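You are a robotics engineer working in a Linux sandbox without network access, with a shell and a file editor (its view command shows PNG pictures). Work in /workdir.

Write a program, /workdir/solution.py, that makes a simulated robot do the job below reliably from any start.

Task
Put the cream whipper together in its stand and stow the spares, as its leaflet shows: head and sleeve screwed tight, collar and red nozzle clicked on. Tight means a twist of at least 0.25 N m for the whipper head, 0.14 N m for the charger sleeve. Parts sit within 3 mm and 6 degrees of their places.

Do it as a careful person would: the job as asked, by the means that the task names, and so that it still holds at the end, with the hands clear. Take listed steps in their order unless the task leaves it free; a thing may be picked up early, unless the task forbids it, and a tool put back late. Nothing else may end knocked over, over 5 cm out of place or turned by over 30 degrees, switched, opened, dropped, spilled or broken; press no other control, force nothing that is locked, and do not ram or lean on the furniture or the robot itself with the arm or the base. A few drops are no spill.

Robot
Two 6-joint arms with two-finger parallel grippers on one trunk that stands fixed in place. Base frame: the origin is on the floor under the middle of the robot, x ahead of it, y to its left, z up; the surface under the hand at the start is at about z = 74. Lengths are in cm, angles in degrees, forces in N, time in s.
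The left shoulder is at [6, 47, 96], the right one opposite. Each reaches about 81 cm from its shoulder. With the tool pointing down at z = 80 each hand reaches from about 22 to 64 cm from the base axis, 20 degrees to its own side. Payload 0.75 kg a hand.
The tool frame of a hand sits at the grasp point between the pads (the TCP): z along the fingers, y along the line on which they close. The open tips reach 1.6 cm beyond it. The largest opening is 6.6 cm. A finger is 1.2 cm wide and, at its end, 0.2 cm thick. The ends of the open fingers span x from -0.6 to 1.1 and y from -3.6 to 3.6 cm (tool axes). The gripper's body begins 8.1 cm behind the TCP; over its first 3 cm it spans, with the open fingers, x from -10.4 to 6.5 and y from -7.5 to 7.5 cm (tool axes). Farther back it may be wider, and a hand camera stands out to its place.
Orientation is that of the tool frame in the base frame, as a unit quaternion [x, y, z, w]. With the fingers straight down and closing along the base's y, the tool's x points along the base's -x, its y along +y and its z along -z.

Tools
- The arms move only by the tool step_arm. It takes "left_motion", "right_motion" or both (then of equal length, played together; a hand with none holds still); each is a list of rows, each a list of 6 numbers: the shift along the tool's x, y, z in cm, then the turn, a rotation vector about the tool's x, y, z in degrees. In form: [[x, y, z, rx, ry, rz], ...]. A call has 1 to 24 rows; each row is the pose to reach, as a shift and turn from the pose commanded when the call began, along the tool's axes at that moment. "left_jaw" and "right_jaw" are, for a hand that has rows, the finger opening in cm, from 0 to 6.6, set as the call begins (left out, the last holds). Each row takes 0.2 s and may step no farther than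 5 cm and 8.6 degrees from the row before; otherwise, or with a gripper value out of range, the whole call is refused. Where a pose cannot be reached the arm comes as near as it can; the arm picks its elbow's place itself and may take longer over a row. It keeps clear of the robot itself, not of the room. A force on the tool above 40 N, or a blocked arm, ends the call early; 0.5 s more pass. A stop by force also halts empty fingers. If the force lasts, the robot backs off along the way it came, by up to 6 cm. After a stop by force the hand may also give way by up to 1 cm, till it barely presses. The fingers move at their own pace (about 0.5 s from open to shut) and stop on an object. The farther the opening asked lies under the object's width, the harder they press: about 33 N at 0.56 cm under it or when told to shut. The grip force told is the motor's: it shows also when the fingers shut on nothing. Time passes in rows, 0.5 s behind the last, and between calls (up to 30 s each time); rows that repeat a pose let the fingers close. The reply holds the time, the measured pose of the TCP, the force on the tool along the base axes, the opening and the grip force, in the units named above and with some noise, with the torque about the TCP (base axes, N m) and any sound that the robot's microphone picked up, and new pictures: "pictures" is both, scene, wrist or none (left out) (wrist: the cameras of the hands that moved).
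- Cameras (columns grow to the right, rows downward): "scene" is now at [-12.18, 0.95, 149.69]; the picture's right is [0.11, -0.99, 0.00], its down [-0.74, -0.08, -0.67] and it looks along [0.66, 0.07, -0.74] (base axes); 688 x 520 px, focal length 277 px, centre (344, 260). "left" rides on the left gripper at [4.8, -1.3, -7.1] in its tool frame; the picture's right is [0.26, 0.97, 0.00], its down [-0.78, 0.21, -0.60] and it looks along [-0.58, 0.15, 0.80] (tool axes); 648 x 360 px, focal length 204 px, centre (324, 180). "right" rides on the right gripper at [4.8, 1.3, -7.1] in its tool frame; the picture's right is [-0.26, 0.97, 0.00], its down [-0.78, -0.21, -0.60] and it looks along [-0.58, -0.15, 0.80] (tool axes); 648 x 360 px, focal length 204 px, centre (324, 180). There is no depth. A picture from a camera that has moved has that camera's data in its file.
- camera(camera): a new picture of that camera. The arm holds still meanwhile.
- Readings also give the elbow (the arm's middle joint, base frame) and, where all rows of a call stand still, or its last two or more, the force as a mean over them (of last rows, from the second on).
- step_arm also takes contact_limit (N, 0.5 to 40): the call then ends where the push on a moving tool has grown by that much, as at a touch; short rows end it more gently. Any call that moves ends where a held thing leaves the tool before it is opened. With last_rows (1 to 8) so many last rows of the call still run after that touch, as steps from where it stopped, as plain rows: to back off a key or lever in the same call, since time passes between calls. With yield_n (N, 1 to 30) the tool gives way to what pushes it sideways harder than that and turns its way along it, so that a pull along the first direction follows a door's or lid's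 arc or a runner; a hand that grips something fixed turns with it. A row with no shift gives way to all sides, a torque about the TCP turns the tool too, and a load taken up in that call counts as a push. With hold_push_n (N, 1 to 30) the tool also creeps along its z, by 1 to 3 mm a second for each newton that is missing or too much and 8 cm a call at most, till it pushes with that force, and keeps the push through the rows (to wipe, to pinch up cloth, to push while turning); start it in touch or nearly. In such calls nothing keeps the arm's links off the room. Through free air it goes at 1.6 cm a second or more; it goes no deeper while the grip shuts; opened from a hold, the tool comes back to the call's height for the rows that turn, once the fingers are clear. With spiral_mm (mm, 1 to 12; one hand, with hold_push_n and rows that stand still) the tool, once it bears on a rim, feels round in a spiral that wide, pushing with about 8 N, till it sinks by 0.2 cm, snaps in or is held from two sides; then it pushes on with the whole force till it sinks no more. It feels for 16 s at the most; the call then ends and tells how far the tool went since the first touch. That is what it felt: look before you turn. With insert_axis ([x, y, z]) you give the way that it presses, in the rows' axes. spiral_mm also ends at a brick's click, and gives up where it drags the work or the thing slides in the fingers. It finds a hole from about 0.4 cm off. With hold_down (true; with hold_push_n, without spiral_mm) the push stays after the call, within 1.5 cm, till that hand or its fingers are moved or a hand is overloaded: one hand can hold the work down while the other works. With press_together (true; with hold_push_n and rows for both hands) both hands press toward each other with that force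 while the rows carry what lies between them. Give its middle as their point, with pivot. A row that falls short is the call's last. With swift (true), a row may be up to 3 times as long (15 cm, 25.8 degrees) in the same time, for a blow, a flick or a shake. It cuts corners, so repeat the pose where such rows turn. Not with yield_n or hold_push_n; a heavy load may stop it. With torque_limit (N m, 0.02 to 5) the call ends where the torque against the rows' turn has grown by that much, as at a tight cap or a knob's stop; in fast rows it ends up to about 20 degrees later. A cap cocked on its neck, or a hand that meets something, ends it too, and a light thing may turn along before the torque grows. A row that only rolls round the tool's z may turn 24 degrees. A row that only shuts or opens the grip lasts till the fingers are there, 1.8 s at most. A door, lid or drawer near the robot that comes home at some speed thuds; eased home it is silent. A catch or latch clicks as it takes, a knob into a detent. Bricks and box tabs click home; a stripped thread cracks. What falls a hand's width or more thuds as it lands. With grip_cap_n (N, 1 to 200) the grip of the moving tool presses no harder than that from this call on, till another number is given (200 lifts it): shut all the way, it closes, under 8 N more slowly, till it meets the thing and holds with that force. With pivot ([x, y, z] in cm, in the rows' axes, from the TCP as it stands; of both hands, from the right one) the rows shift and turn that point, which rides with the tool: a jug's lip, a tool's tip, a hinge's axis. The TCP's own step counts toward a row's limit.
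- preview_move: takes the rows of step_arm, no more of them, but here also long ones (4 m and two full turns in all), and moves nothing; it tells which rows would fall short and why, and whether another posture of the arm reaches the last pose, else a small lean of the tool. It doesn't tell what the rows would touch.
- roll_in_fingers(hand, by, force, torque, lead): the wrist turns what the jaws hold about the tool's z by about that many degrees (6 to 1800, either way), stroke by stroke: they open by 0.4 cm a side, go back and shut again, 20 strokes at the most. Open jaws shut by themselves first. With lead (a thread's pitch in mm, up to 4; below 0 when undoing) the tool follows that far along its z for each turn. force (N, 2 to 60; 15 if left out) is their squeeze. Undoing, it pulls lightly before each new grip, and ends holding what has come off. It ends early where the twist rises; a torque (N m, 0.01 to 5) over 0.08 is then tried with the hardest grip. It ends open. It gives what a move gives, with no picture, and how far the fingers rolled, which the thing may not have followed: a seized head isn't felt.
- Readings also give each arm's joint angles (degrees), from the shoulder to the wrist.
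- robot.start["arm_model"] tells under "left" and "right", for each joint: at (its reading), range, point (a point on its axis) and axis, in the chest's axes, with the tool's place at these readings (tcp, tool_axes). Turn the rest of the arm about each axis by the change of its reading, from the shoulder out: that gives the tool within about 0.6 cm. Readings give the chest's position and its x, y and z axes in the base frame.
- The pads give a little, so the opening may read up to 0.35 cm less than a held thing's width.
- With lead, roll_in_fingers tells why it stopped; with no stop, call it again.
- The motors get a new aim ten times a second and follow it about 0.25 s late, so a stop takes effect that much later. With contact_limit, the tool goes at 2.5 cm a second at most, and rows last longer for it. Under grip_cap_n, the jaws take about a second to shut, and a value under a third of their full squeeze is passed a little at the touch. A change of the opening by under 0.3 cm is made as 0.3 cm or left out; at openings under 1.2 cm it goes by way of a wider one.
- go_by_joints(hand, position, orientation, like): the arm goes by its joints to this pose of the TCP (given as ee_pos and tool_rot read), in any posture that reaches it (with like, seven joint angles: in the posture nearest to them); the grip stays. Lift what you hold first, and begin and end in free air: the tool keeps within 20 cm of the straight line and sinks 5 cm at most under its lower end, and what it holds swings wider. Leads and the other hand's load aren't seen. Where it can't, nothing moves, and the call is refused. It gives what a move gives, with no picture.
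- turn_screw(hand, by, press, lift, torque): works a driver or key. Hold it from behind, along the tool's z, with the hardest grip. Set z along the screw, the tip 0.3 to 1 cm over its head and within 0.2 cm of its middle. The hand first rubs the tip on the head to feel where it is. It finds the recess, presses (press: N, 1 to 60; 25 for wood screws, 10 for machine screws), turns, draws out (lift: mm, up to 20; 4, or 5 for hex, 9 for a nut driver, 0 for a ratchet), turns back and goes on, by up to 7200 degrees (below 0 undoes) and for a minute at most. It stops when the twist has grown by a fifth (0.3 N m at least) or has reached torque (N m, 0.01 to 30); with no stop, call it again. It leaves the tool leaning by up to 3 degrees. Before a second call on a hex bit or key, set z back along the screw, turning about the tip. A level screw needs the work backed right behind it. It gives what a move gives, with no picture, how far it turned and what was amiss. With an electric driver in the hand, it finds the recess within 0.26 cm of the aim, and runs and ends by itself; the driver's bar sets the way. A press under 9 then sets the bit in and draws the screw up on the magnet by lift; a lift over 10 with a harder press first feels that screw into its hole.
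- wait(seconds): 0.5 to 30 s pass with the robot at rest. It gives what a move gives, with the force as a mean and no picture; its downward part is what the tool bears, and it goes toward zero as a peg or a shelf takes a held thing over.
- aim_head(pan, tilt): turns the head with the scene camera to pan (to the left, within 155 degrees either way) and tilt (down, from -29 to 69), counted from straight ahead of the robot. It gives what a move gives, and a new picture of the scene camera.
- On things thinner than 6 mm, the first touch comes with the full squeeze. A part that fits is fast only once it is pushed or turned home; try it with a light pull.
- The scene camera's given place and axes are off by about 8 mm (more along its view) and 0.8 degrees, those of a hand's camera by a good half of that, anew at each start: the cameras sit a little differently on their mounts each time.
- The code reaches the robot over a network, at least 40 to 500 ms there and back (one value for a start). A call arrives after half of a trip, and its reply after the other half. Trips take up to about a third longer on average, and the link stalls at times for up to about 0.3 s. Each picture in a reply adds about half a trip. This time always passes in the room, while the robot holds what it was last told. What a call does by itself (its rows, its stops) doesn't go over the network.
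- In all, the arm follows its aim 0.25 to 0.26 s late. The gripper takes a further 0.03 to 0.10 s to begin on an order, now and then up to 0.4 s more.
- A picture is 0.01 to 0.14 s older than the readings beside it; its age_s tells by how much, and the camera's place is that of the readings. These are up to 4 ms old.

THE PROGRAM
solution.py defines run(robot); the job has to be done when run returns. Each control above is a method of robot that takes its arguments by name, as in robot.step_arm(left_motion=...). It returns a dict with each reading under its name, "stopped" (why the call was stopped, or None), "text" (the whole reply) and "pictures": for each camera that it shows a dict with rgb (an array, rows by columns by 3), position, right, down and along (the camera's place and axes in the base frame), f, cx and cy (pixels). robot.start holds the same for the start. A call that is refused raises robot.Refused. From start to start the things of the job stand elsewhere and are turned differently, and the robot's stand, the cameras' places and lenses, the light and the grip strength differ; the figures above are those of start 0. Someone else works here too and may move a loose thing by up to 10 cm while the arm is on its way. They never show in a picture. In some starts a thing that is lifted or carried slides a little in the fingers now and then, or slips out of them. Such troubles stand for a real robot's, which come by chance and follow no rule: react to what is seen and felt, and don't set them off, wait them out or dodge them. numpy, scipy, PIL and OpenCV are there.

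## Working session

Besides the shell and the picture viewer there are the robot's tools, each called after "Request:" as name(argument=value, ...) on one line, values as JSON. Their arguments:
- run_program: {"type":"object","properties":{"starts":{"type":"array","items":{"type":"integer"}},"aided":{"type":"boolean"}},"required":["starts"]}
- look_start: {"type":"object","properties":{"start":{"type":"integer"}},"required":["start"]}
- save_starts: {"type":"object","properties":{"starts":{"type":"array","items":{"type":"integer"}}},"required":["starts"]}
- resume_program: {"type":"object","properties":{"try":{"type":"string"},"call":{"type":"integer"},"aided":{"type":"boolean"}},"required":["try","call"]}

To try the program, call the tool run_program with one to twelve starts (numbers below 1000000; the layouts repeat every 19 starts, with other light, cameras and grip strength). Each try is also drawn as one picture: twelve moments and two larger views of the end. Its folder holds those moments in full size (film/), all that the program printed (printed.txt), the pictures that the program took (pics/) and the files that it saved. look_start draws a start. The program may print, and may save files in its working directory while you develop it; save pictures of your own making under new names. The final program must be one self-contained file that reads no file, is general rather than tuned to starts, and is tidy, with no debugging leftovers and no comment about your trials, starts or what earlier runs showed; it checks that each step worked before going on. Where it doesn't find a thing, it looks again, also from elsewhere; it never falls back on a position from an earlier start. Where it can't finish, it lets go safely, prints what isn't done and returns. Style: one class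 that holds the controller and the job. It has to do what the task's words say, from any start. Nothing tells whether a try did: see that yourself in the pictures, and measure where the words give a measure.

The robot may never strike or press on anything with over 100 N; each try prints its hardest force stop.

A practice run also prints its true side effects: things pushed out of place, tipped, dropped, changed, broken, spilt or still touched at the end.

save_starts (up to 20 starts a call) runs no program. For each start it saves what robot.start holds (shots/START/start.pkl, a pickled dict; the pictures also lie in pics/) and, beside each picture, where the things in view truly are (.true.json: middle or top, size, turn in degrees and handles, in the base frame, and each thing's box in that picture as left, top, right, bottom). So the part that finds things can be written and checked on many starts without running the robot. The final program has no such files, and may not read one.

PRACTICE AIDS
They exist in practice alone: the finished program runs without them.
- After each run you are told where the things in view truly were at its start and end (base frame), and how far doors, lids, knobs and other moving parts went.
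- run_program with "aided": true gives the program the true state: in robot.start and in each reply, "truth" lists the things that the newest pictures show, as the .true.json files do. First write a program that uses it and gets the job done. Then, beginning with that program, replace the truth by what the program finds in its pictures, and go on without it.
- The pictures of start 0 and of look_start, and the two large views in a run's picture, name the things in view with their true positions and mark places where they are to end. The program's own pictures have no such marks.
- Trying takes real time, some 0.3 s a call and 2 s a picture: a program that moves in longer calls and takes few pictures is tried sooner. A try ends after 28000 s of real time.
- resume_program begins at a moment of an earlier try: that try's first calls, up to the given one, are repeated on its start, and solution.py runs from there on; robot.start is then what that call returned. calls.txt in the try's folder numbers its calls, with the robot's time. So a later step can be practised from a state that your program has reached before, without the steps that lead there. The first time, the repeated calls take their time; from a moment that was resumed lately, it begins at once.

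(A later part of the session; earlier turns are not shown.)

Request:
run_program(starts=[19,20,21,22,23,24,25,26,27,28], aided=true)

```text
start 19: the program ran to its end; ended at 114 s after 53 calls; force stops 0; side effects: none; picture: runs/032_start19/film.png
truly, at the start (base frame, cm): whipper stand middle [46.3, 15.6, 76.3], turned -85.0 degrees; whipper flask middle [35.5, 33.6, 79.7], turned 44.0 degrees; neck seal middle [26.4, 44.2, 74.5], turned -22.0 degrees; valve pin middle [47.6, -15.7, 74.8], turned 91.0 degrees; white nozzle middle [31.2, -23.1, 75.1], turned 123.0 degrees; blue nozzle middle [29.8, 12.2, 75.1], turned 81.0 degrees; cream charger middle [36.7, 2.5, 77.2], turned -155.0 degrees; cream charger middle [36.1, 15.7, 77.2], turned 180.0 degrees; cream charger middle [37.3, 7.3, 77.2], turned 10.0 degrees; cream charger middle [46.7, 0.4, 77.2], turned -176.0 degrees; whipper head middle [46.6, 41.3, 76.6], turned -95.0 degrees; valve collar middle [34.3, 43.1, 75.0], turned -149.0 degrees; red nozzle middle [37.1, -17.5, 74.8], turned -27.0 degrees; charger sleeve middle [30.0, -4.2, 75.5], turned 164.0 degrees; cacao liqueur bottle middle [39.0, -26.0, 82.0], turned -90.0 degrees; charger block middle [39.0, -12.0, 76.0], turned -90.0 degrees
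truly, at the end (base frame, cm): whipper stand middle [46.3, 15.6, 76.3], turned -85.0 degrees; whipper flask middle [35.5, 33.6, 79.7], turned 44.0 degrees; neck seal middle [26.4, 44.2, 74.5], turned -22.0 degrees; valve pin middle [47.6, -15.7, 74.8], turned 91.0 degrees; white nozzle middle [31.2, -23.1, 75.1], turned 123.0 degrees; blue nozzle middle [29.8, 12.2, 75.1], turned 81.0 degrees; cream charger middle [36.7, 2.5, 77.2], turned -155.0 degrees; cream charger middle [36.1, 15.7, 77.2], turned 180.0 degrees; cream charger middle [37.3, 7.3, 77.2], turned 10.0 degrees; cream charger middle [46.7, 0.4, 77.2], turned -176.0 degrees; whipper head middle [46.6, 41.3, 76.6], turned -95.0 degrees; valve collar middle [34.3, 43.1, 75.0], turned -149.0 degrees; red nozzle middle [37.1, -17.5, 74.8], turned -27.0 degrees; charger sleeve middle [30.0, -4.2, 75.5], turned 164.0 degrees; blue curacao bottle middle [39.0, -34.5, 82.0], turned -90.0 degrees; brass jigger middle [29.0, -34.5, 77.7], turned -90.0 degrees

start 20: the program ran to its end; ended at 122 s after 53 calls; force stops 0; side effects: none; picture: runs/032_start20/film.png
truly, at the start (base frame, cm): whipper stand middle [50.0, 1.5, 76.3], turned -88.0 degrees; whipper flask middle [36.7, 13.1, 79.7], turned -156.0 degrees; neck seal middle [57.1, 32.2, 74.5], turned 169.0 degrees; valve pin middle [37.5, -7.9, 74.8], turned -145.0 degrees; white nozzle middle [42.1, 23.7, 75.1], turned -76.0 degrees; blue nozzle middle [35.0, 3.9, 75.1], turned 137.0 degrees; cream charger middle [36.3, -12.8, 77.2], turned -53.0 degrees; cream charger middle [52.0, -15.6, 77.2], turned 58.0 degrees; cream charger middle [41.7, -29.3, 77.2], turned 159.0 degrees; cream charger middle [30.3, -9.4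, 77.2], turned 18.0 degrees; whipper head middle [32.9, 23.5, 76.6], turned 10.0 degrees; valve collar middle [41.1, 28.4, 75.0], turned 26.0 degrees; red nozzle middle [51.3, 19.8, 74.8], turned 93.0 degrees; charger sleeve middle [37.9, -2.3, 75.5], turned 39.0 degrees; charger block middle [44.0, -22.0, 76.0], turned -90.0 degrees; cacao liqueur bottle middle [44.0, -36.0, 82.0], turned -90.0 degrees
truly, at the end (base frame, cm): whipper stand middle [50.0, 1.5, 76.3], turned -88.0 degrees; whipper flask middle [36.7, 13.1, 79.7], turned -156.0 degrees; neck seal middle [57.1, 32.2, 74.5], turned 169.0 degrees; valve pin middle [37.5, -7.9, 74.8], turned -145.0 degrees; white nozzle middle [42.1, 23.7, 75.1], turned -76.0 degrees; blue nozzle middle [35.0, 3.9, 75.1], turned 137.0 degrees; cream charger middle [36.3, -12.8, 77.2], turned -53.0 degrees; cream charger middle [52.0, -15.6, 77.2], turned 58.0 degrees; cream charger middle [41.7, -29.3, 77.2], turned 159.0 degrees; cream charger middle [30.3, -9.4, 77.2], turned 18.0 degrees; whipper head middle [32.9, 23.5, 76.6], turned 10.0 degrees; valve collar middle [41.1, 28.4, 75.0], turned 26.0 degrees; red nozzle middle [51.3, 19.8, 74.8], turned 93.0 degrees; charger sleeve middle [37.9, -2.3, 75.5], turned 39.0 degrees; brass jigger middle [34.0, -44.5, 77.7], turned -90.0 degrees; blue curacao bottle middle [44.0, -44.5, 82.0], turned -90.0 degrees

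start 21: the program ran to its end; ended at 105 s after 53 calls; force stops 0; side effects: none; picture: runs/032_start21/film.png
truly, at the start (base frame, cm): whipper stand middle [47.6, 2.1, 76.3], turned -91.0 degrees; whipper flask middle [43.6, 18.4, 79.7], turned 176.0 degrees; neck seal middle [31.8, 11.8, 74.5], turned 49.0 degrees; valve pin middle [37.5, -16.5, 74.8], turned -154.0 degrees; white nozzle middle [44.1, -33.9, 75.1], turned 94.0 degrees; blue nozzle middle [45.5, -17.3, 75.1], turned -20.0 degrees; cream charger middle [34.4, -9.9, 77.2], turned 20.0 degrees; cream charger middle [30.0, -15.6, 77.2], turned 41.0 degrees; cream charger middle [29.0, -2.6, 77.2], turned 144.0 degrees; cream charger middle [37.2, -33.0, 77.2], turned 159.0 degrees; whipper head middle [52.5, 29.5, 76.6], turned 139.0 degrees; valve collar middle [44.1, 29.4, 75.0], turned -165.0 degrees; red nozzle middle [25.8, 24.2, 74.8], turned -109.0 degrees; charger sleeve middle [36.9, -1.7, 75.5], turned 160.0 degrees; cacao liqueur bottle middle [39.0, -41.0, 82.0], turned -90.0 degrees; white rum bottle middle [48.0, -41.0, 82.0], turned -90.0 degrees
truly, at the end (base frame, cm): whipper stand middle [47.6, 2.1, 76.3], turned -91.0 degrees; whipper flask middle [43.6, 18.4, 79.7], turned 176.0 degrees; neck seal middle [31.8, 11.8, 74.5], turned 49.0 degrees; valve pin middle [37.5, -16.5, 74.8], turned -154.0 degrees; white nozzle middle [44.1, -33.9, 75.1], turned 94.0 degrees; blue nozzle middle [45.5, -17.3, 75.1], turned -20.0 degrees; cream charger middle [34.4, -9.9, 77.2], turned 20.0 degrees; cream charger middle [30.0, -15.6, 77.2], turned 41.0 degrees; cream charger middle [29.0, -2.6, 77.2], turned 144.0 degrees; cream charger middle [37.2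, -33.0, 77.2], turned 159.0 degrees; whipper head middle [52.5, 29.5, 76.6], turned 139.0 degrees; valve collar middle [44.1, 29.4, 75.0], turned -165.0 degrees; red nozzle middle [25.8, 24.2, 74.8], turned -109.0 degrees; charger sleeve middle [36.9, -1.7, 75.5], turned 160.0 degrees; blue curacao bottle middle [39.0, -49.5, 82.0], turned -90.0 degrees; cacao liqueur bottle middle [39.0, -41.0, 82.0], turned -90.0 degrees

start 22: the program ran to its end; ended at 109 s after 53 calls; force stops 0; side effects: none; picture: runs/032_start22/film.png
truly, at the start (base frame, cm): whipper stand middle [40.0, 3.0, 76.3], turned -91.0 degrees; whipper flask middle [46.4, 25.8, 79.7], turned 112.0 degrees; neck seal middle [28.8, 13.5, 74.5], turned -163.0 degrees; valve pin middle [54.3, -17.5, 74.8], turned -56.0 degrees; white nozzle middle [28.2, 30.0, 75.1], turned -81.0 degrees; blue nozzle middle [48.8, 32.5, 75.1], turned -121.0 degrees; cream charger middle [25.1, -10.5, 77.2], turned 44.0 degrees; cream charger middle [29.1, 21.2, 77.2], turned -27.0 degrees; cream charger middle [32.0, -8.9, 77.2], turned 79.0 degrees; cream charger middle [41.4, 18.9, 77.2], turned 25.0 degrees; whipper head middle [29.2, 39.3, 76.6], turned 26.0 degrees; valve collar middle [29.5, 2.5, 75.0], turned 144.0 degrees; red nozzle middle [28.3, -2.2, 74.8], turned -2.0 degrees; charger sleeve middle [37.8, 26.4, 75.5], turned 81.0 degrees; charger block middle [39.0, -17.0, 76.0], turned -90.0 degrees; cacao liqueur bottle middle [39.0, -31.0, 82.0], turned -90.0 degrees
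truly, at the end (base frame, cm): whipper stand middle [40.0, 3.0, 76.3], turned -91.0 degrees; whipper flask middle [46.4, 25.8, 79.7], turned 112.0 degrees; neck seal middle [28.8, 13.5, 74.5], turned -163.0 degrees; valve pin middle [54.3, -17.5, 74.8], turned -56.0 degrees; white nozzle middle [28.2, 30.0, 75.1], turned -81.0 degrees; blue nozzle middle [48.8, 32.5, 75.1], turned -121.0 degrees; cream charger middle [25.1, -10.5, 77.2], turned 44.0 degrees; cream charger middle [29.1, 21.2, 77.2], turned -27.0 degrees; cream charger middle [32.0, -8.9, 77.2], turned 79.0 degrees; cream charger middle [41.4, 18.9, 77.2], turned 25.0 degrees; whipper head middle [29.2, 39.3, 76.6], turned 26.0 degrees; valve collar middle [29.5, 2.5, 75.0], turned 144.0 degrees; red nozzle middle [28.3, -2.2, 74.8], turned -2.0 degrees; charger sleeve middle [37.8, 26.4, 75.5], turned 81.0 degrees; blue curacao bottle middle [39.0, -39.5, 82.0], turned -90.0 degrees; brass jigger middle [29.0, -39.5, 77.7], turned -90.0 degrees

start 23: the program ran to its end; ended at 121 s after 53 calls; force stops 0; side effects: none; picture: runs/032_start23/film.png
truly, at the start (base frame, cm): whipper stand middle [49.2, 5.5, 76.3], turned 109.0 degrees; whipper flask middle [55.5, 36.2, 79.7], turned -87.0 degrees; neck seal middle [43.1, 23.5, 74.5], turned 8.0 degrees; valve pin middle [52.7, -21.6, 74.8], turned 139.0 degrees; white nozzle middle [31.1, -24.1, 75.1], turned -63.0 degrees; blue nozzle middle [53.4, 30.2, 75.1], turned 75.0 degrees; cream charger middle [53.0, -10.6, 77.2], turned 77.0 degrees; cream charger middle [34.9, -11.9, 77.2], turned -142.0 degrees; cream charger middle [48.0, -24.0, 77.2], turned -151.0 degrees; cream charger middle [60.4, -26.5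, 77.2], turned 73.0 degrees; whipper head middle [33.0, 34.1, 76.6], turned -132.0 degrees; valve collar middle [55.7, 23.7, 75.0], turned -146.0 degrees; red nozzle middle [48.5, 22.6, 74.8], turned -167.0 degrees; charger sleeve middle [33.3, 11.5, 75.5], turned -112.0 degrees; charger block middle [44.0, -17.0, 76.0], turned -90.0 degrees; cacao liqueur bottle middle [44.0, -31.0, 82.0], turned -90.0 degrees
truly, at the end (base frame, cm): whipper stand middle [49.2, 5.5, 76.3], turned 109.0 degrees; whipper flask middle [55.5, 36.2, 79.7], turned -87.0 degrees; neck seal middle [43.1, 23.5, 74.5], turned 8.0 degrees; white nozzle middle [31.1, -24.1, 75.1], turned -63.0 degrees; blue nozzle middle [53.4, 30.2, 75.1], turned 75.0 degrees; cream charger middle [53.0, -10.6, 77.2], turned 77.0 degrees; cream charger middle [34.9, -11.9, 77.2], turned -142.0 degrees; cream charger middle [48.0, -24.0, 77.2], turned -151.0 degrees; cream charger middle [60.4, -26.5, 77.2], turned 73.0 degrees; whipper head middle [33.0, 34.1, 76.6], turned -132.0 degrees; valve collar middle [55.7, 23.7, 75.0], turned -146.0 degrees; red nozzle middle [48.5, 22.6, 74.8], turned -167.0 degrees; charger sleeve middle [33.3, 11.5, 75.5], turned -112.0 degrees; brass jigger middle [34.0, -39.5, 77.7], turned -90.0 degrees; blue curacao bottle middle [44.0, -39.5, 82.0], turned -90.0 degrees; cacao liqueur bottle middle [44.0, -31.0, 82.0], turned -90.0 degrees

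start 24: the program ran to its end; ended at 103 s after 53 calls; force stops 0; side effects: none; picture: runs/032_start24/film.png
truly, at the start (base frame, cm): whipper stand middle [51.3, 6.3, 76.3], turned -91.0 degrees; whipper flask middle [49.7, 25.1, 79.7], turned 136.0 degrees; neck seal middle [34.4, 18.4, 74.5], turned -25.0 degrees; valve pin middle [33.5, -8.4, 74.8], turned -167.0 degrees; white nozzle middle [54.2, -12.8, 75.1], turned 19.0 degrees; blue nozzle middle [40.0, -2.3, 75.1], turned -151.0 degrees; cream charger middle [42.5, 13.0, 77.2], turned -144.0 degrees; cream charger middle [44.7, -13.5, 77.2], turned -81.0 degrees; cream charger middle [27.0, -11.5, 77.2], turned -134.0 degrees; cream charger middle [65.1, -20.3, 78.2], turned 111.0 degrees; whipper head middle [36.1, 34.2, 76.6], turned -138.0 degrees; valve collar middle [31.0, 11.0, 75.0], turned 70.0 degrees; red nozzle middle [33.3, -27.9, 74.8], turned 84.0 degrees; charger sleeve middle [38.5, -15.6, 75.5], turned -96.0 degrees; cacao liqueur bottle middle [44.0, -36.0, 82.0], turned -90.0 degrees; white rum bottle middle [53.0, -36.0, 82.0], turned -90.0 degrees
truly, at the end (base frame, cm): whipper stand middle [51.3, 6.3, 76.3], turned -91.0 degrees; whipper flask middle [49.7, 25.1, 79.7], turned 136.0 degrees; neck seal middle [34.4, 18.4, 74.5], turned -25.0 degrees; valve pin middle [33.5, -8.4, 74.8], turned -167.0 degrees; white nozzle middle [54.2, -12.8, 75.1], turned 19.0 degrees; blue nozzle middle [40.0, -2.3, 75.1], turned -151.0 degrees; cream charger middle [42.5, 13.0, 77.2], turned -144.0 degrees; cream charger middle [44.7, -13.5, 77.2], turned -81.0 degrees; cream charger middle [27.0, -11.5, 77.2], turned -134.0 degrees; cream charger middle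 [65.1, -20.3, 78.2], turned 111.0 degrees; whipper head middle [36.1, 34.2, 76.6], turned -138.0 degrees; valve collar middle [31.0, 11.0, 75.0], turned 70.0 degrees; red nozzle middle [33.3, -27.9, 74.8], turned 84.0 degrees; charger sleeve middle [38.5, -15.6, 75.5], turned -96.0 degrees; brass jigger middle [34.0, -44.5, 77.7], turned -90.0 degrees; blue curacao bottle middle [44.0, -44.5, 82.0], turned -90.0 degrees

start 25: the program ran to its end; ended at 106 s after 53 calls; force stops 0; side effects: none; picture: runs/032_start25/film.png
truly, at the start (base frame, cm): whipper stand middle [43.1, 5.8, 76.3], turned -89.0 degrees; whipper flask middle [51.8, 23.1, 79.7], turned -45.0 degrees; neck seal middle [54.2, 35.1, 74.5], turned -71.0 degrees; valve pin middle [37.3, -26.4, 74.8], turned -51.0 degrees; white nozzle middle [50.1, -14.1, 75.1], turned -60.0 degrees; blue nozzle middle [40.8, 20.5, 75.1], turned 19.0 degrees; cream charger middle [54.9, -14.8, 77.2], turned -107.0 degrees; cream charger middle [32.8, -30.9, 77.2], turned 142.0 degrees; cream charger middle [52.2, 10.7, 77.2], turned -130.0 degrees; cream charger middle [30.8, -20.8, 78.2], turned 110.0 degrees; whipper head middle [32.1, 28.4, 76.6], turned 11.0 degrees; valve collar middle [42.1, 29.2, 75.0], turned -83.0 degrees; red nozzle middle [32.9, 14.7, 74.8], turned -167.0 degrees; charger sleeve middle [33.1, -7.5, 75.5], turned -119.0 degrees; cacao liqueur bottle middle [44.0, -36.0, 82.0], turned -90.0 degrees; charger block middle [41.4, -20.7, 76.0], turned -89.0 degrees
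truly, at the end (base frame, cm): whipper stand middle [43.1, 5.8, 76.3], turned -89.0 degrees; whipper flask middle [51.8, 23.1, 79.7], turned -45.0 degrees; neck seal middle [54.2, 35.1, 74.5], turned -71.0 degrees; valve pin middle [37.3, -26.4, 74.8], turned -51.0 degrees; white nozzle middle [50.1, -14.1, 75.1], turned -60.0 degrees; blue nozzle middle [40.8, 20.5, 75.1], turned 19.0 degrees; cream charger middle [54.9, -14.8, 77.2], turned -107.0 degrees; cream charger middle [32.8, -30.9, 77.2], turned 142.0 degrees; cream charger middle [52.2, 10.7, 77.2], turned -130.0 degrees; cream charger middle [30.8, -20.8, 78.2], turned 110.0 degrees; whipper head middle [32.1, 28.4, 76.6], turned 11.0 degrees; valve collar middle [42.1, 29.2, 75.0], turned -83.0 degrees; red nozzle middle [32.9, 14.7, 74.8], turned -167.0 degrees; charger sleeve middle [33.1, -7.5, 75.5], turned -119.0 degrees; brass jigger middle [34.0, -44.5, 77.7], turned -90.0 degrees; blue curacao bottle middle [44.0, -44.5, 82.0], turned -90.0 degrees

start 26: the program ran to its end; ended at 124 s after 53 calls; force stops 0; side effects: none; picture: runs/032_start26/film.png
truly, at the start (base frame, cm): whipper stand middle [51.3, 11.3, 76.3], turned 77.0 degrees; whipper flask middle [58.2, 35.0, 79.7], turned -18.0 degrees; neck seal middle [39.1, 8.4, 74.5], turned 8.0 degrees; valve pin middle [63.9, -22.8, 74.8], turned -84.0 degrees; white nozzle middle [56.3, -11.5, 75.1], turned -61.0 degrees; blue nozzle middle [46.3, 38.6, 75.1], turned 127.0 degrees; cream charger middle [39.1, -26.1, 77.2], turned 89.0 degrees; cream charger middle [56.8, -17.6, 77.2], turned -174.0 degrees; cream charger middle [54.9, -28.7, 77.2], turned -36.0 degrees; cream charger middle [60.7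, -5.1, 77.2], turned 81.0 degrees; whipper head middle [46.4, 29.9, 76.6], turned -5.0 degrees; valve collar middle [51.3, -4.0, 75.0], turned 167.0 degrees; red nozzle middle [49.3, -27.7, 74.8], turned -141.0 degrees; charger sleeve middle [40.9, -13.2, 75.5], turned -152.0 degrees; charger block middle [49.0, -22.0, 76.0], turned -90.0 degrees; cacao liqueur bottle middle [49.0, -36.0, 82.0], turned -90.0 degrees
truly, at the end (base frame, cm): whipper stand middle [51.3, 11.3, 76.3], turned 77.0 degrees; whipper flask middle [58.2, 35.0, 79.7], turned -18.0 degrees; neck seal middle [39.1, 8.4, 74.5], turned 8.0 degrees; blue nozzle middle [46.3, 38.6, 75.1], turned 127.0 degrees; cream charger middle [39.1, -26.1, 77.2], turned 89.0 degrees; cream charger middle [56.8, -17.6, 77.2], turned -174.0 degrees; cream charger middle [54.9, -28.7, 77.2], turned -36.0 degrees; cream charger middle [60.7, -5.1, 77.2], turned 81.0 degrees; whipper head middle [46.4, 29.9, 76.6], turned -5.0 degrees; valve collar middle [51.3, -4.0, 75.0], turned 167.0 degrees; red nozzle middle [49.3, -27.7, 74.8], turned -141.0 degrees; charger sleeve middle [40.9, -13.2, 75.5], turned -152.0 degrees; brass jigger middle [39.0, -44.5, 77.7], turned -90.0 degrees; blue curacao bottle middle [49.0, -44.5, 82.0], turned -90.0 degrees; cacao liqueur bottle middle [49.0, -36.0, 82.0], turned -90.0 degrees; banana liqueur bottle middle [58.0, -44.5, 82.0], turned -90.0 degrees

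start 27: the program ran to its end; ended at 119 s after 53 calls; force stops 0; side effects: none; picture: runs/032_start27/film.png
truly, at the start (base frame, cm): whipper stand middle [49.6, 9.8, 76.3], turned -95.0 degrees; whipper flask middle [34.1, 14.9, 79.7], turned -163.0 degrees; neck seal middle [33.7, 38.2, 74.5], turned 52.0 degrees; valve pin middle [42.3, -7.6, 74.8], turned -98.0 degrees; white nozzle middle [49.8, 29.4, 75.1], turned 138.0 degrees; blue nozzle middle [41.1, 10.2, 75.1], turned 94.0 degrees; cream charger middle [55.4, -25.3, 74.9], turned 180.0 degrees; cream charger middle [70.6, -15.9, 77.2], turned 74.0 degrees; cream charger middle [38.3, -4.0, 77.2], turned 34.0 degrees; cream charger middle [34.8, -10.5, 77.2], turned -114.0 degrees; whipper head middle [36.9, 26.7, 76.6], turned -33.0 degrees; valve collar middle [36.5, 5.0, 75.0], turned -33.0 degrees; red nozzle middle [28.9, 22.1, 74.8], turned -46.0 degrees; charger sleeve middle [49.2, -9.6, 75.5], turned 98.0 degrees; cacao liqueur bottle middle [44.0, -31.0, 82.0], turned -90.0 degrees; charger block middle [45.7, -20.1, 76.0], turned -86.0 degrees
truly, at the end (base frame, cm): whipper stand middle [49.6, 9.8, 76.3], turned -95.0 degrees; whipper flask middle [34.1, 14.9, 79.7], turned -163.0 degrees; neck seal middle [33.7, 38.2, 74.5], turned 52.0 degrees; valve pin middle [42.3, -7.6, 74.8], turned -98.0 degrees; white nozzle middle [49.8, 29.4, 75.1], turned 138.0 degrees; blue nozzle middle [41.1, 10.2, 75.1], turned 94.0 degrees; cream charger middle [55.4, -25.3, 74.9], turned 180.0 degrees; cream charger middle [70.6, -15.9, 77.2], turned 74.0 degrees; cream charger middle [38.3, -4.0, 77.2], turned 34.0 degrees; cream charger middle [34.8, -10.5,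 77.2], turned -114.0 degrees; whipper head middle [36.9, 26.7, 76.6], turned -33.0 degrees; valve collar middle [36.5, 5.0, 75.0], turned -33.0 degrees; red nozzle middle [28.9, 22.1, 74.8], turned -46.0 degrees; charger sleeve middle [49.2, -9.6, 75.5], turned 98.0 degrees; brass jigger middle [34.0, -39.5, 77.7], turned -90.0 degrees; blue curacao bottle middle [44.0, -39.5, 82.0], turned -90.0 degrees

start 28: the program ran to its end; ended at 103 s after 53 calls; force stops 0; side effects: none; picture: runs/032_start28/film.png
truly, at the start (base frame, cm): whipper stand middle [43.5, 4.3, 76.3], turned 83.0 degrees; whipper flask middle [32.9, 24.0, 79.7], turned -89.0 degrees; neck seal middle [40.9, 22.3, 74.5], turned -103.0 degrees; valve pin middle [40.2, -21.5, 74.8], turned -117.0 degrees; white nozzle middle [26.3, -4.4, 75.1], turned -163.0 degrees; blue nozzle middle [25.9, 18.4, 75.1], turned 157.0 degrees; cream charger middle [32.9, 15.7, 77.2], turned 147.0 degrees; cream charger middle [33.0, -28.3, 77.2], turned -100.0 degrees; cream charger middle [63.5, -23.3, 77.2], turned 24.0 degrees; cream charger middle [27.7, 4.3, 77.2], turned 114.0 degrees; whipper head middle [41.2, 42.1, 76.6], turned -5.0 degrees; valve collar middle [46.1, 30.4, 75.0], turned 15.0 degrees; red nozzle middle [47.2, 20.4, 74.8], turned -115.0 degrees; charger sleeve middle [51.3, -24.8, 75.5], turned -171.0 degrees; charger block middle [43.6, -15.3, 76.0], turned -85.0 degrees; cacao liqueur bottle middle [39.0, -31.0, 82.0], turned -90.0 degrees
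truly, at the end (base frame, cm): whipper stand middle [43.5, 4.3, 76.3], turned 83.0 degrees; whipper flask middle [32.9, 24.0, 79.7], turned -89.0 degrees; neck seal middle [40.9, 22.3, 74.5], turned -103.0 degrees; valve pin middle [40.2, -21.5, 74.8], turned -117.0 degrees; white nozzle middle [26.3, -4.4, 75.1], turned -163.0 degrees; blue nozzle middle [25.9, 18.4, 75.1], turned 157.0 degrees; cream charger middle [32.9, 15.7, 77.2], turned 147.0 degrees; cream charger middle [33.0, -28.3, 77.2], turned -100.0 degrees; cream charger middle [63.5, -23.3, 77.2], turned 24.0 degrees; cream charger middle [27.7, 4.3, 77.2], turned 114.0 degrees; whipper head middle [41.2, 42.1, 76.6], turned -5.0 degrees; valve collar middle [46.1, 30.4, 75.0], turned 15.0 degrees; red nozzle middle [47.2, 20.4, 74.8], turned -115.0 degrees; charger sleeve middle [51.3, -24.8, 75.5], turned -171.0 degrees; blue curacao bottle middle [39.0, -39.5, 82.0], turned -90.0 degrees; brass jigger middle [29.0, -39.5, 77.7], turned -90.0 degrees
```

Request:
run_program(starts=[29,30,31,32,33,34,35,36,37], aided=true)

```text
start 29: the program ran to its end; ended at 110 s after 53 calls; force stops 0; side effects: none; picture: runs/033_start29/film.png
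truly, at the start (base frame, cm): whipper stand middle [50.0, 15.5, 76.3], turned -90.0 degrees; whipper flask middle [49.3, 36.3, 79.7], turned 116.0 degrees; neck seal middle [38.4, 16.2, 74.5], turned 72.0 degrees; white nozzle middle [37.3, -6.1, 75.1], turned 140.0 degrees; blue nozzle middle [41.6, 6.4, 75.1], turned 67.0 degrees; cream charger middle [50.8, -4.7, 77.2], turned -140.0 degrees; cream charger middle [42.5, 0.5, 77.2], turned -147.0 degrees; cream charger middle [50.8, -19.2, 77.2], turned -59.0 degrees; cream charger middle [36.5, -0.5, 77.2], turned 160.0 degrees; whipper head middle [53.0, 47.2, 76.6], turned 127.0 degrees; valve collar middle [41.2, 38.6, 75.0], turned -158.0 degrees; red nozzle middle [45.6, -3.6, 74.8], turned -18.0 degrees; charger sleeve middle [30.4, 0.3, 75.5], turned 53.0 degrees; charger block middle [44.0, -12.0, 76.0], turned -90.0 degrees; cacao liqueur bottle middle [44.0, -26.0, 82.0], turned -90.0 degrees; white rum bottle middle [53.0, -26.0, 82.0], turned -90.0 degrees
truly, at the end (base frame, cm): whipper stand middle [50.0, 15.5, 76.3], turned -90.0 degrees; whipper flask middle [49.3, 36.3, 79.7], turned 116.0 degrees; neck seal middle [38.4, 16.2, 74.5], turned 72.0 degrees; valve pin middle [57.6, 14.5, 74.8], turned -3.0 degrees; white nozzle middle [37.3, -6.1, 75.1], turned 140.0 degrees; blue nozzle middle [41.6, 6.4, 75.1], turned 67.0 degrees; cream charger middle [50.8, -4.7, 77.2], turned -140.0 degrees; cream charger middle [42.5, 0.5, 77.2], turned -147.0 degrees; cream charger middle [50.8, -19.2, 77.2], turned -59.0 degrees; cream charger middle [36.5, -0.5, 77.2], turned 160.0 degrees; whipper head middle [53.0, 47.2, 76.6], turned 127.0 degrees; valve collar middle [41.2, 38.6, 75.0], turned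 -158.0 degrees; red nozzle middle [45.6, -3.6, 74.8], turned -18.0 degrees; charger sleeve middle [30.4, 0.3, 75.5], turned 53.0 degrees; brass jigger middle [34.0, -34.5, 77.7], turned -90.0 degrees; blue curacao bottle middle [44.0, -34.5, 82.0], turned -90.0 degrees

start 30: the program ran to its end; ended at 102 s after 53 calls; force stops 0; side effects: none; picture: runs/033_start30/film.png
truly, at the start (base frame, cm): whipper stand middle [52.2, 14.7, 76.3], turned -89.0 degrees; whipper flask middle [39.7, 9.7, 79.7], turned -128.0 degrees; neck seal middle [34.7, 25.4, 74.5], turned 36.0 degrees; valve pin middle [49.4, 0.4, 74.8], turned 86.0 degrees; white nozzle middle [32.8, 5.5, 75.1], turned 143.0 degrees; blue nozzle middle [43.4, 29.1, 75.1], turned -43.0 degrees; cream charger middle [62.1, -23.7, 77.2], turned 127.0 degrees; cream charger middle [58.2, -14.2, 77.2], turned 83.0 degrees; cream charger middle [52.3, -6.0, 77.2], turned 32.0 degrees; cream charger middle [54.1, -18.1, 77.2], turned -91.0 degrees; whipper head middle [33.7, 39.2, 76.6], turned 97.0 degrees; valve collar middle [43.6, 46.5, 75.0], turned -88.0 degrees; red nozzle middle [39.9, 18.7, 74.8], turned 158.0 degrees; charger sleeve middle [39.3, 0.5, 75.5], turned -150.0 degrees; cacao liqueur bottle middle [44.0, -26.0, 82.0], turned -90.0 degrees; charger block middle [44.0, -12.0, 76.0], turned -90.0 degrees
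truly, at the end (base frame, cm): whipper stand middle [52.2, 14.7, 76.3], turned -89.0 degrees; whipper flask middle [39.7, 9.7, 79.7], turned -128.0 degrees; neck seal middle [34.7, 25.4, 74.5], turned 36.0 degrees; valve pin middle [49.4, 0.4, 74.8], turned 86.0 degrees; white nozzle middle [32.8, 5.5, 75.1], turned 143.0 degrees; blue nozzle middle [43.4, 29.1, 75.1], turned -43.0 degrees; cream charger middle [62.1, -23.7, 77.2], turned 127.0 degrees; cream charger middle [58.2, -14.2, 77.2], turned 83.0 degrees; cream charger middle [52.3, -6.0, 77.2], turned 32.0 degrees; cream charger middle [54.1, -18.1, 77.2], turned -91.0 degrees; whipper head middle [33.7, 39.2, 76.6], turned 97.0 degrees; valve collar middle [43.6, 46.5, 75.0], turned -88.0 degrees; red nozzle middle [39.9, 18.7, 74.8], turned 158.0 degrees; charger sleeve middle [39.3, 0.5, 75.5], turned -150.0 degrees; brass jigger middle [34.0, -34.5, 77.7], turned -90.0 degrees; blue curacao bottle middle [44.0, -34.5, 82.0], turned -90.0 degrees

start 31: the program ran to its end; ended at 103 s after 53 calls; force stops 0; side effects: none; picture: runs/033_start31/film.png
truly, at the start (base frame, cm): whipper stand middle [50.8, 11.4, 76.3], turned -92.0 degrees; whipper flask middle [51.3, 31.7, 79.7], turned 6.0 degrees; neck seal middle [40.5, 20.8, 74.5], turned -103.0 degrees; valve pin middle [30.5, -23.8, 74.8], turned -95.0 degrees; white nozzle middle [55.1, -10.4, 75.1], turned 42.0 degrees; blue nozzle middle [38.8, 8.1, 75.1], turned 2.0 degrees; cream charger middle [35.1, -1.8, 77.2], turned 101.0 degrees; cream charger middle [43.0, -25.5, 77.2], turned -68.0 degrees; cream charger middle [30.3, -25.4, 77.2], turned 54.0 degrees; cream charger middle [29.9, -10.5, 77.2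], turned -149.0 degrees; whipper head middle [37.2, 30.7, 76.6], turned 141.0 degrees; valve collar middle [49.7, -6.4, 75.0], turned -93.0 degrees; red nozzle middle [28.8, 30.4, 74.8], turned 139.0 degrees; charger sleeve middle [60.7, -26.0, 75.5], turned 169.0 degrees; charger block middle [38.5, -17.4, 76.0], turned -85.0 degrees; cacao liqueur bottle middle [44.0, -31.0, 82.0], turned -90.0 degrees
truly, at the end (base frame, cm): whipper stand middle [50.8, 11.4, 76.3], turned -92.0 degrees; whipper flask middle [51.3, 31.7, 79.7], turned 6.0 degrees; neck seal middle [40.5, 20.8, 74.5], turned -103.0 degrees; white nozzle middle [55.1, -10.4, 75.1], turned 42.0 degrees; blue nozzle middle [38.8, 8.1, 75.1], turned 2.0 degrees; cream charger middle [35.1, -1.8, 77.2], turned 101.0 degrees; cream charger middle [43.0, -25.5, 77.2], turned -68.0 degrees; cream charger middle [30.3, -25.4, 77.2], turned 54.0 degrees; cream charger middle [29.9, -10.5, 77.2], turned -149.0 degrees; whipper head middle [37.2, 30.7, 76.6], turned 141.0 degrees; valve collar middle [49.7, -6.4, 75.0], turned -93.0 degrees; red nozzle middle [28.8, 30.4, 74.8], turned 139.0 degrees; charger sleeve middle [60.7, -26.0, 75.5], turned 169.0 degrees; brass jigger middle [34.0, -39.5, 77.7], turned -90.0 degrees; blue curacao bottle middle [44.0, -39.5, 82.0], turned -90.0 degrees; cacao liqueur bottle middle [44.0, -31.0, 82.0], turned -90.0 degrees

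start 32: the program ran to its end; ended at 124 s after 53 calls; force stops 0; side effects: none; picture: runs/033_start32/film.png
truly, at the start (base frame, cm): whipper stand middle [51.6, 3.1, 76.3], turned -86.0 degrees; whipper flask middle [31.6, 26.3, 79.7], turned 15.0 degrees; neck seal middle [39.8, 19.6, 74.5], turned -98.0 degrees; valve pin middle [49.2, -30.2, 74.8], turned -54.0 degrees; white nozzle middle [40.9, -5.6, 75.1], turned -119.0 degrees; blue nozzle middle [34.8, 37.8, 75.1], turned -94.0 degrees; cream charger middle [42.1, 0.1, 77.2], turned -70.0 degrees; cream charger middle [28.3, -9.1, 77.2], turned 119.0 degrees; cream charger middle [32.5, -1.7, 77.2], turned -114.0 degrees; cream charger middle [44.8, -29.3, 77.2], turned 36.0 degrees; whipper head middle [50.7, 22.2, 76.6], turned 9.0 degrees; valve collar middle [39.2, 34.5, 75.0], turned -128.0 degrees; red nozzle middle [40.4, 9.8, 74.8], turned -94.0 degrees; charger sleeve middle [56.6, -15.3, 75.5], turned -23.0 degrees; cacao liqueur bottle middle [44.0, -36.0, 82.0], turned -90.0 degrees; charger block middle [44.0, -22.0, 76.0], turned -90.0 degrees
truly, at the end (base frame, cm): whipper stand middle [51.6, 3.1, 76.3], turned -86.0 degrees; whipper flask middle [31.6, 26.3, 79.7], turned 15.0 degrees; neck seal middle [39.8, 19.6, 74.5], turned -98.0 degrees; valve pin middle [49.2, -30.2, 74.8], turned -54.0 degrees; white nozzle middle [40.9, -5.6, 75.1], turned -119.0 degrees; blue nozzle middle [34.8, 37.8, 75.1], turned -94.0 degrees; cream charger middle [42.1, 0.1, 77.2], turned -70.0 degrees; cream charger middle [28.3, -9.1, 77.2], turned 119.0 degrees; cream charger middle [32.5, -1.7, 77.2], turned -114.0 degrees; cream charger middle [44.8, -29.3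, 77.2], turned 36.0 degrees; whipper head middle [50.7, 22.2, 76.6], turned 9.0 degrees; valve collar middle [39.2, 34.5, 75.0], turned -128.0 degrees; red nozzle middle [40.4, 9.8, 74.8], turned -94.0 degrees; charger sleeve middle [56.6, -15.3, 75.5], turned -23.0 degrees; brass jigger middle [34.0, -44.5, 77.7], turned -90.0 degrees; blue curacao bottle middle [44.0, -44.5, 82.0], turned -90.0 degrees

start 33: the program ran to its end; ended at 108 s after 53 calls; force stops 0; side effects: none; picture: runs/033_start33/film.png
truly, at the start (base frame, cm): whipper stand middle [47.1, 8.6, 76.3], turned -83.0 degrees; whipper flask middle [50.2, 30.8, 79.7], turned -142.0 degrees; neck seal middle [37.2, 27.0, 74.5], turned -73.0 degrees; valve pin middle [50.3, -14.5, 74.8], turned 168.0 degrees; white nozzle middle [44.7, -15.0, 75.1], turned -9.0 degrees; blue nozzle middle [35.5, -3.1, 75.1], turned 84.0 degrees; cream charger middle [29.1, -11.7, 77.2], turned -39.0 degrees; cream charger middle [52.0, -16.2, 74.9], turned 2.0 degrees; cream charger middle [41.0, -14.7, 77.2], turned 25.0 degrees; cream charger middle [41.9, -29.7, 77.2], turned -88.0 degrees; whipper head middle [33.6, 14.4, 76.6], turned -68.0 degrees; valve collar middle [34.3, -11.6, 75.0], turned 144.0 degrees; red nozzle middle [39.3, -6.9, 74.8], turned -150.0 degrees; charger sleeve middle [52.8, -28.2, 75.5], turned 163.0 degrees; cacao liqueur bottle middle [44.0, -36.0, 82.0], turned -90.0 degrees; charger block middle [44.0, -22.0, 76.0], turned -90.0 degrees
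truly, at the end (base frame, cm): whipper stand middle [47.1, 8.6, 76.3], turned -83.0 degrees; whipper flask middle [50.2, 30.8, 79.7], turned -142.0 degrees; neck seal middle [37.2, 27.0, 74.5], turned -73.0 degrees; valve pin middle [50.3, -14.5, 74.8], turned 168.0 degrees; white nozzle middle [44.7, -15.0, 75.1], turned -9.0 degrees; blue nozzle middle [35.5, -3.1, 75.1], turned 84.0 degrees; cream charger middle [29.1, -11.7, 77.2], turned -39.0 degrees; cream charger middle [52.0, -16.2, 74.9], turned 2.0 degrees; cream charger middle [41.0, -14.7, 77.2], turned 25.0 degrees; cream charger middle [41.9, -29.7, 77.2], turned -88.0 degrees; whipper head middle [33.6, 14.4, 76.6], turned -68.0 degrees; valve collar middle [34.3, -11.6, 75.0], turned 144.0 degrees; red nozzle middle [39.3, -6.9, 74.8], turned -150.0 degrees; charger sleeve middle [52.8, -28.2, 75.5], turned 163.0 degrees; brass jigger middle [34.0, -44.5, 77.7], turned -90.0 degrees; blue curacao bottle middle [44.0, -44.5, 82.0], turned -90.0 degrees

start 34: the program ran to its end; ended at 110 s after 53 calls; force stops 0; side effects: none; picture: runs/033_start34/film.png
truly, at the start (base frame, cm): whipper stand middle [52.7, 1.7, 76.3], turned -90.0 degrees; whipper flask middle [38.4, 35.4, 79.7], turned -45.0 degrees; neck seal middle [43.0, 13.1, 74.5], turned 2.0 degrees; valve pin middle [42.9, -24.4, 75.8], turned -76.0 degrees; white nozzle middle [41.7, 4.5, 75.1], turned -22.0 degrees; blue nozzle middle [34.8, -1.1, 75.1], turned 48.0 degrees; cream charger middle [32.9, -17.2, 77.2], turned 38.0 degrees; cream charger middle [34.6, -28.6, 77.2], turned -87.0 degrees; cream charger middle [30.8, -13.1, 77.2], turned 168.0 degrees; cream charger middle [57.8, -17.0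, 77.2], turned -49.0 degrees; whipper head middle [51.6, 30.0, 76.6], turned -172.0 degrees; valve collar middle [42.3, 24.1, 75.0], turned 152.0 degrees; red nozzle middle [32.2, 6.8, 74.8], turned 95.0 degrees; charger sleeve middle [40.0, -3.6, 75.5], turned -71.0 degrees; cacao liqueur bottle middle [44.0, -36.0, 82.0], turned -90.0 degrees; charger block middle [44.0, -22.0, 76.0], turned -90.0 degrees
truly, at the end (base frame, cm): whipper stand middle [52.7, 1.7, 76.3], turned -90.0 degrees; whipper flask middle [38.4, 35.4, 79.7], turned -45.0 degrees; neck seal middle [43.0, 13.1, 74.5], turned 2.0 degrees; valve pin middle [42.9, -24.4, 75.8], turned -76.0 degrees; white nozzle middle [41.7, 4.5, 75.1], turned -22.0 degrees; blue nozzle middle [34.8, -1.1, 75.1], turned 48.0 degrees; cream charger middle [32.9, -17.2, 77.2], turned 38.0 degrees; cream charger middle [34.6, -28.6, 77.2], turned -87.0 degrees; cream charger middle [30.8, -13.1, 77.2], turned 168.0 degrees; cream charger middle [57.8, -17.0, 77.2], turned -49.0 degrees; whipper head middle [51.6, 30.0, 76.6], turned -172.0 degrees; valve collar middle [42.3, 24.1, 75.0], turned 152.0 degrees; red nozzle middle [32.2, 6.8, 74.8], turned 95.0 degrees; charger sleeve middle [40.0, -3.6, 75.5], turned -71.0 degrees; brass jigger middle [34.0, -44.5, 77.7], turned -90.0 degrees; blue curacao bottle middle [44.0, -44.5, 82.0], turned -90.0 degrees

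start 35: the program ran to its end; ended at 115 s after 53 calls; force stops 0; side effects: none; picture: runs/033_start35/film.png
truly, at the start (base frame, cm): whipper stand middle [50.8, 1.6, 76.3], turned -92.0 degrees; whipper flask middle [40.2, 20.2, 79.7], turned 108.0 degrees; neck seal middle [58.2, 36.8, 74.5], turned -37.0 degrees; valve pin middle [38.2, 1.8, 74.8], turned -161.0 degrees; white nozzle middle [29.8, -19.5, 75.1], turned 109.0 degrees; blue nozzle middle [40.3, 7.7, 75.1], turned -125.0 degrees; cream charger middle [29.5, -3.6, 77.2], turned -118.0 degrees; cream charger middle [52.3, -28.3, 77.2], turned 6.0 degrees; cream charger middle [51.6, -14.8, 77.2], turned 176.0 degrees; cream charger middle [34.5, 5.7, 77.2], turned 113.0 degrees; whipper head middle [40.3, 30.9, 76.6], turned -95.0 degrees; valve collar middle [32.7, 23.2, 75.0], turned -164.0 degrees; red nozzle middle [30.6, 27.4, 74.8], turned 83.0 degrees; charger sleeve middle [32.0, 11.5, 75.5], turned -21.0 degrees; charger block middle [44.0, -22.0, 76.0], turned -90.0 degrees; cacao liqueur bottle middle [44.0, -36.0, 82.0], turned -90.0 degrees
truly, at the end (base frame, cm): whipper stand middle [50.8, 1.6, 76.3], turned -92.0 degrees; whipper flask middle [40.2, 20.2, 79.7], turned 108.0 degrees; neck seal middle [58.2, 36.8, 74.5], turned -37.0 degrees; valve pin middle [38.2, 1.8, 74.8], turned -161.0 degrees; white nozzle middle [29.8, -19.5, 75.1], turned 109.0 degrees; blue nozzle middle [40.3, 7.7, 75.1], turned -125.0 degrees; cream charger middle [29.5, -3.6, 77.2], turned -118.0 degrees; cream charger middle [52.3, -28.3, 77.2], turned 6.0 degrees; cream charger middle [51.6, -14.8, 77.2], turned 176.0 degrees; cream charger middle [34.5, 5.7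, 77.2], turned 113.0 degrees; whipper head middle [40.3, 30.9, 76.6], turned -95.0 degrees; valve collar middle [32.7, 23.2, 75.0], turned -164.0 degrees; red nozzle middle [30.6, 27.4, 74.8], turned 83.0 degrees; charger sleeve middle [32.0, 11.5, 75.5], turned -21.0 degrees; brass jigger middle [34.0, -44.5, 77.7], turned -90.0 degrees; blue curacao bottle middle [44.0, -44.5, 82.0], turned -90.0 degrees

start 36: the program ran to its end; ended at 107 s after 53 calls; force stops 0; side effects: none; picture: runs/033_start36/film.png
truly, at the start (base frame, cm): whipper stand middle [49.8, 15.9, 76.3], turned -77.0 degrees; whipper flask middle [47.9, 36.9, 79.7], turned 177.0 degrees; neck seal middle [36.1, 23.4, 74.5], turned -7.0 degrees; valve pin middle [55.7, 0.2, 74.8], turned -6.0 degrees; white nozzle middle [31.4, -19.4, 75.1], turned -46.0 degrees; blue nozzle middle [37.7, 6.2, 75.1], turned -55.0 degrees; cream charger middle [65.0, -14.3, 77.2], turned 92.0 degrees; cream charger middle [37.6, -2.2, 77.2], turned -168.0 degrees; cream charger middle [41.5, -3.9, 77.2], turned -113.0 degrees; cream charger middle [28.8, 13.5, 77.2], turned 173.0 degrees; whipper head middle [33.0, 43.7, 76.6], turned 87.0 degrees; valve collar middle [71.2, 39.8, 75.0], turned 44.0 degrees; red nozzle middle [48.9, -2.5, 74.8], turned -143.0 degrees; charger sleeve middle [62.4, -21.9, 75.5], turned -45.0 degrees; charger block middle [44.0, -12.0, 76.0], turned -90.0 degrees; cacao liqueur bottle middle [44.0, -26.0, 82.0], turned -90.0 degrees
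truly, at the end (base frame, cm): whipper stand middle [49.8, 15.9, 76.3], turned -77.0 degrees; whipper flask middle [47.9, 36.9, 79.7], turned 177.0 degrees; neck seal middle [36.1, 23.4, 74.5], turned -7.0 degrees; valve pin middle [55.7, 0.2, 74.8], turned -6.0 degrees; white nozzle middle [31.4, -19.4, 75.1], turned -46.0 degrees; blue nozzle middle [37.7, 6.2, 75.1], turned -55.0 degrees; cream charger middle [65.0, -14.3, 77.2], turned 92.0 degrees; cream charger middle [37.6, -2.2, 77.2], turned -168.0 degrees; cream charger middle [41.5, -3.9, 77.2], turned -113.0 degrees; cream charger middle [28.8, 13.5, 77.2], turned 173.0 degrees; whipper head middle [33.0, 43.7, 76.6], turned 87.0 degrees; valve collar middle [71.2, 39.8, 75.0], turned 44.0 degrees; red nozzle middle [48.9, -2.5, 74.8], turned -143.0 degrees; charger sleeve middle [62.4, -21.9, 75.5], turned -45.0 degrees; brass jigger middle [34.0, -34.5, 77.7], turned -90.0 degrees; blue curacao bottle middle [44.0, -34.5, 82.0], turned -90.0 degrees

start 37: the program ran to its end; ended at 111 s after 53 calls; force stops 0; side effects: none; picture: runs/033_start37/film.png
truly, at the start (base frame, cm): whipper stand middle [48.9, 12.3, 76.3], turned -89.0 degrees; whipper flask middle [39.2, 39.4, 79.7], turned 135.0 degrees; neck seal middle [30.0, 35.7, 74.5], turned -75.0 degrees; valve pin middle [46.5, -5.0, 74.8], turned -1.0 degrees; white nozzle middle [30.4, 23.6, 75.1], turned -138.0 degrees; blue nozzle middle [34.2, 18.8, 75.1], turned -122.0 degrees; cream charger middle [63.1, -12.7, 77.2], turned 174.0 degrees; cream charger middle [61.8, -17.2, 77.2], turned 42.0 degrees; cream charger middle [31.4, 6.1, 77.2], turned -160.0 degrees; cream charger middle [36.6, 0.8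, 77.2], turned 157.0 degrees; whipper head middle [50.1, 41.4, 76.6], turned -140.0 degrees; valve collar middle [36.5, 8.5, 75.0], turned -3.0 degrees; red nozzle middle [33.2, -3.1, 74.8], turned 94.0 degrees; charger sleeve middle [36.7, -23.8, 75.5], turned 61.0 degrees; charger block middle [41.9, -11.2, 76.0], turned -84.0 degrees; cacao liqueur bottle middle [44.0, -31.0, 82.0], turned -90.0 degrees
truly, at the end (base frame, cm): whipper stand middle [48.9, 12.3, 76.3], turned -89.0 degrees; whipper flask middle [39.2, 39.4, 79.7], turned 135.0 degrees; neck seal middle [30.0, 35.7, 74.5], turned -75.0 degrees; valve pin middle [46.5, -5.0, 74.8], turned -1.0 degrees; white nozzle middle [30.4, 23.6, 75.1], turned -138.0 degrees; blue nozzle middle [34.2, 18.8, 75.1], turned -122.0 degrees; cream charger middle [63.1, -12.7, 77.2], turned 174.0 degrees; cream charger middle [61.8, -17.2, 77.2], turned 42.0 degrees; cream charger middle [31.4, 6.1, 77.2], turned -160.0 degrees; cream charger middle [36.6, 0.8, 77.2], turned 157.0 degrees; whipper head middle [50.1, 41.4, 76.6], turned -140.0 degrees; valve collar middle [36.5, 8.5, 75.0], turned -3.0 degrees; red nozzle middle [33.2, -3.1, 74.8], turned 94.0 degrees; charger sleeve middle [36.7, -23.8, 75.5], turned 61.0 degrees; brass jigger middle [34.0, -39.5, 77.7], turned -90.0 degrees; blue curacao bottle middle [44.0, -39.5, 82.0], turned -90.0 degrees
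```

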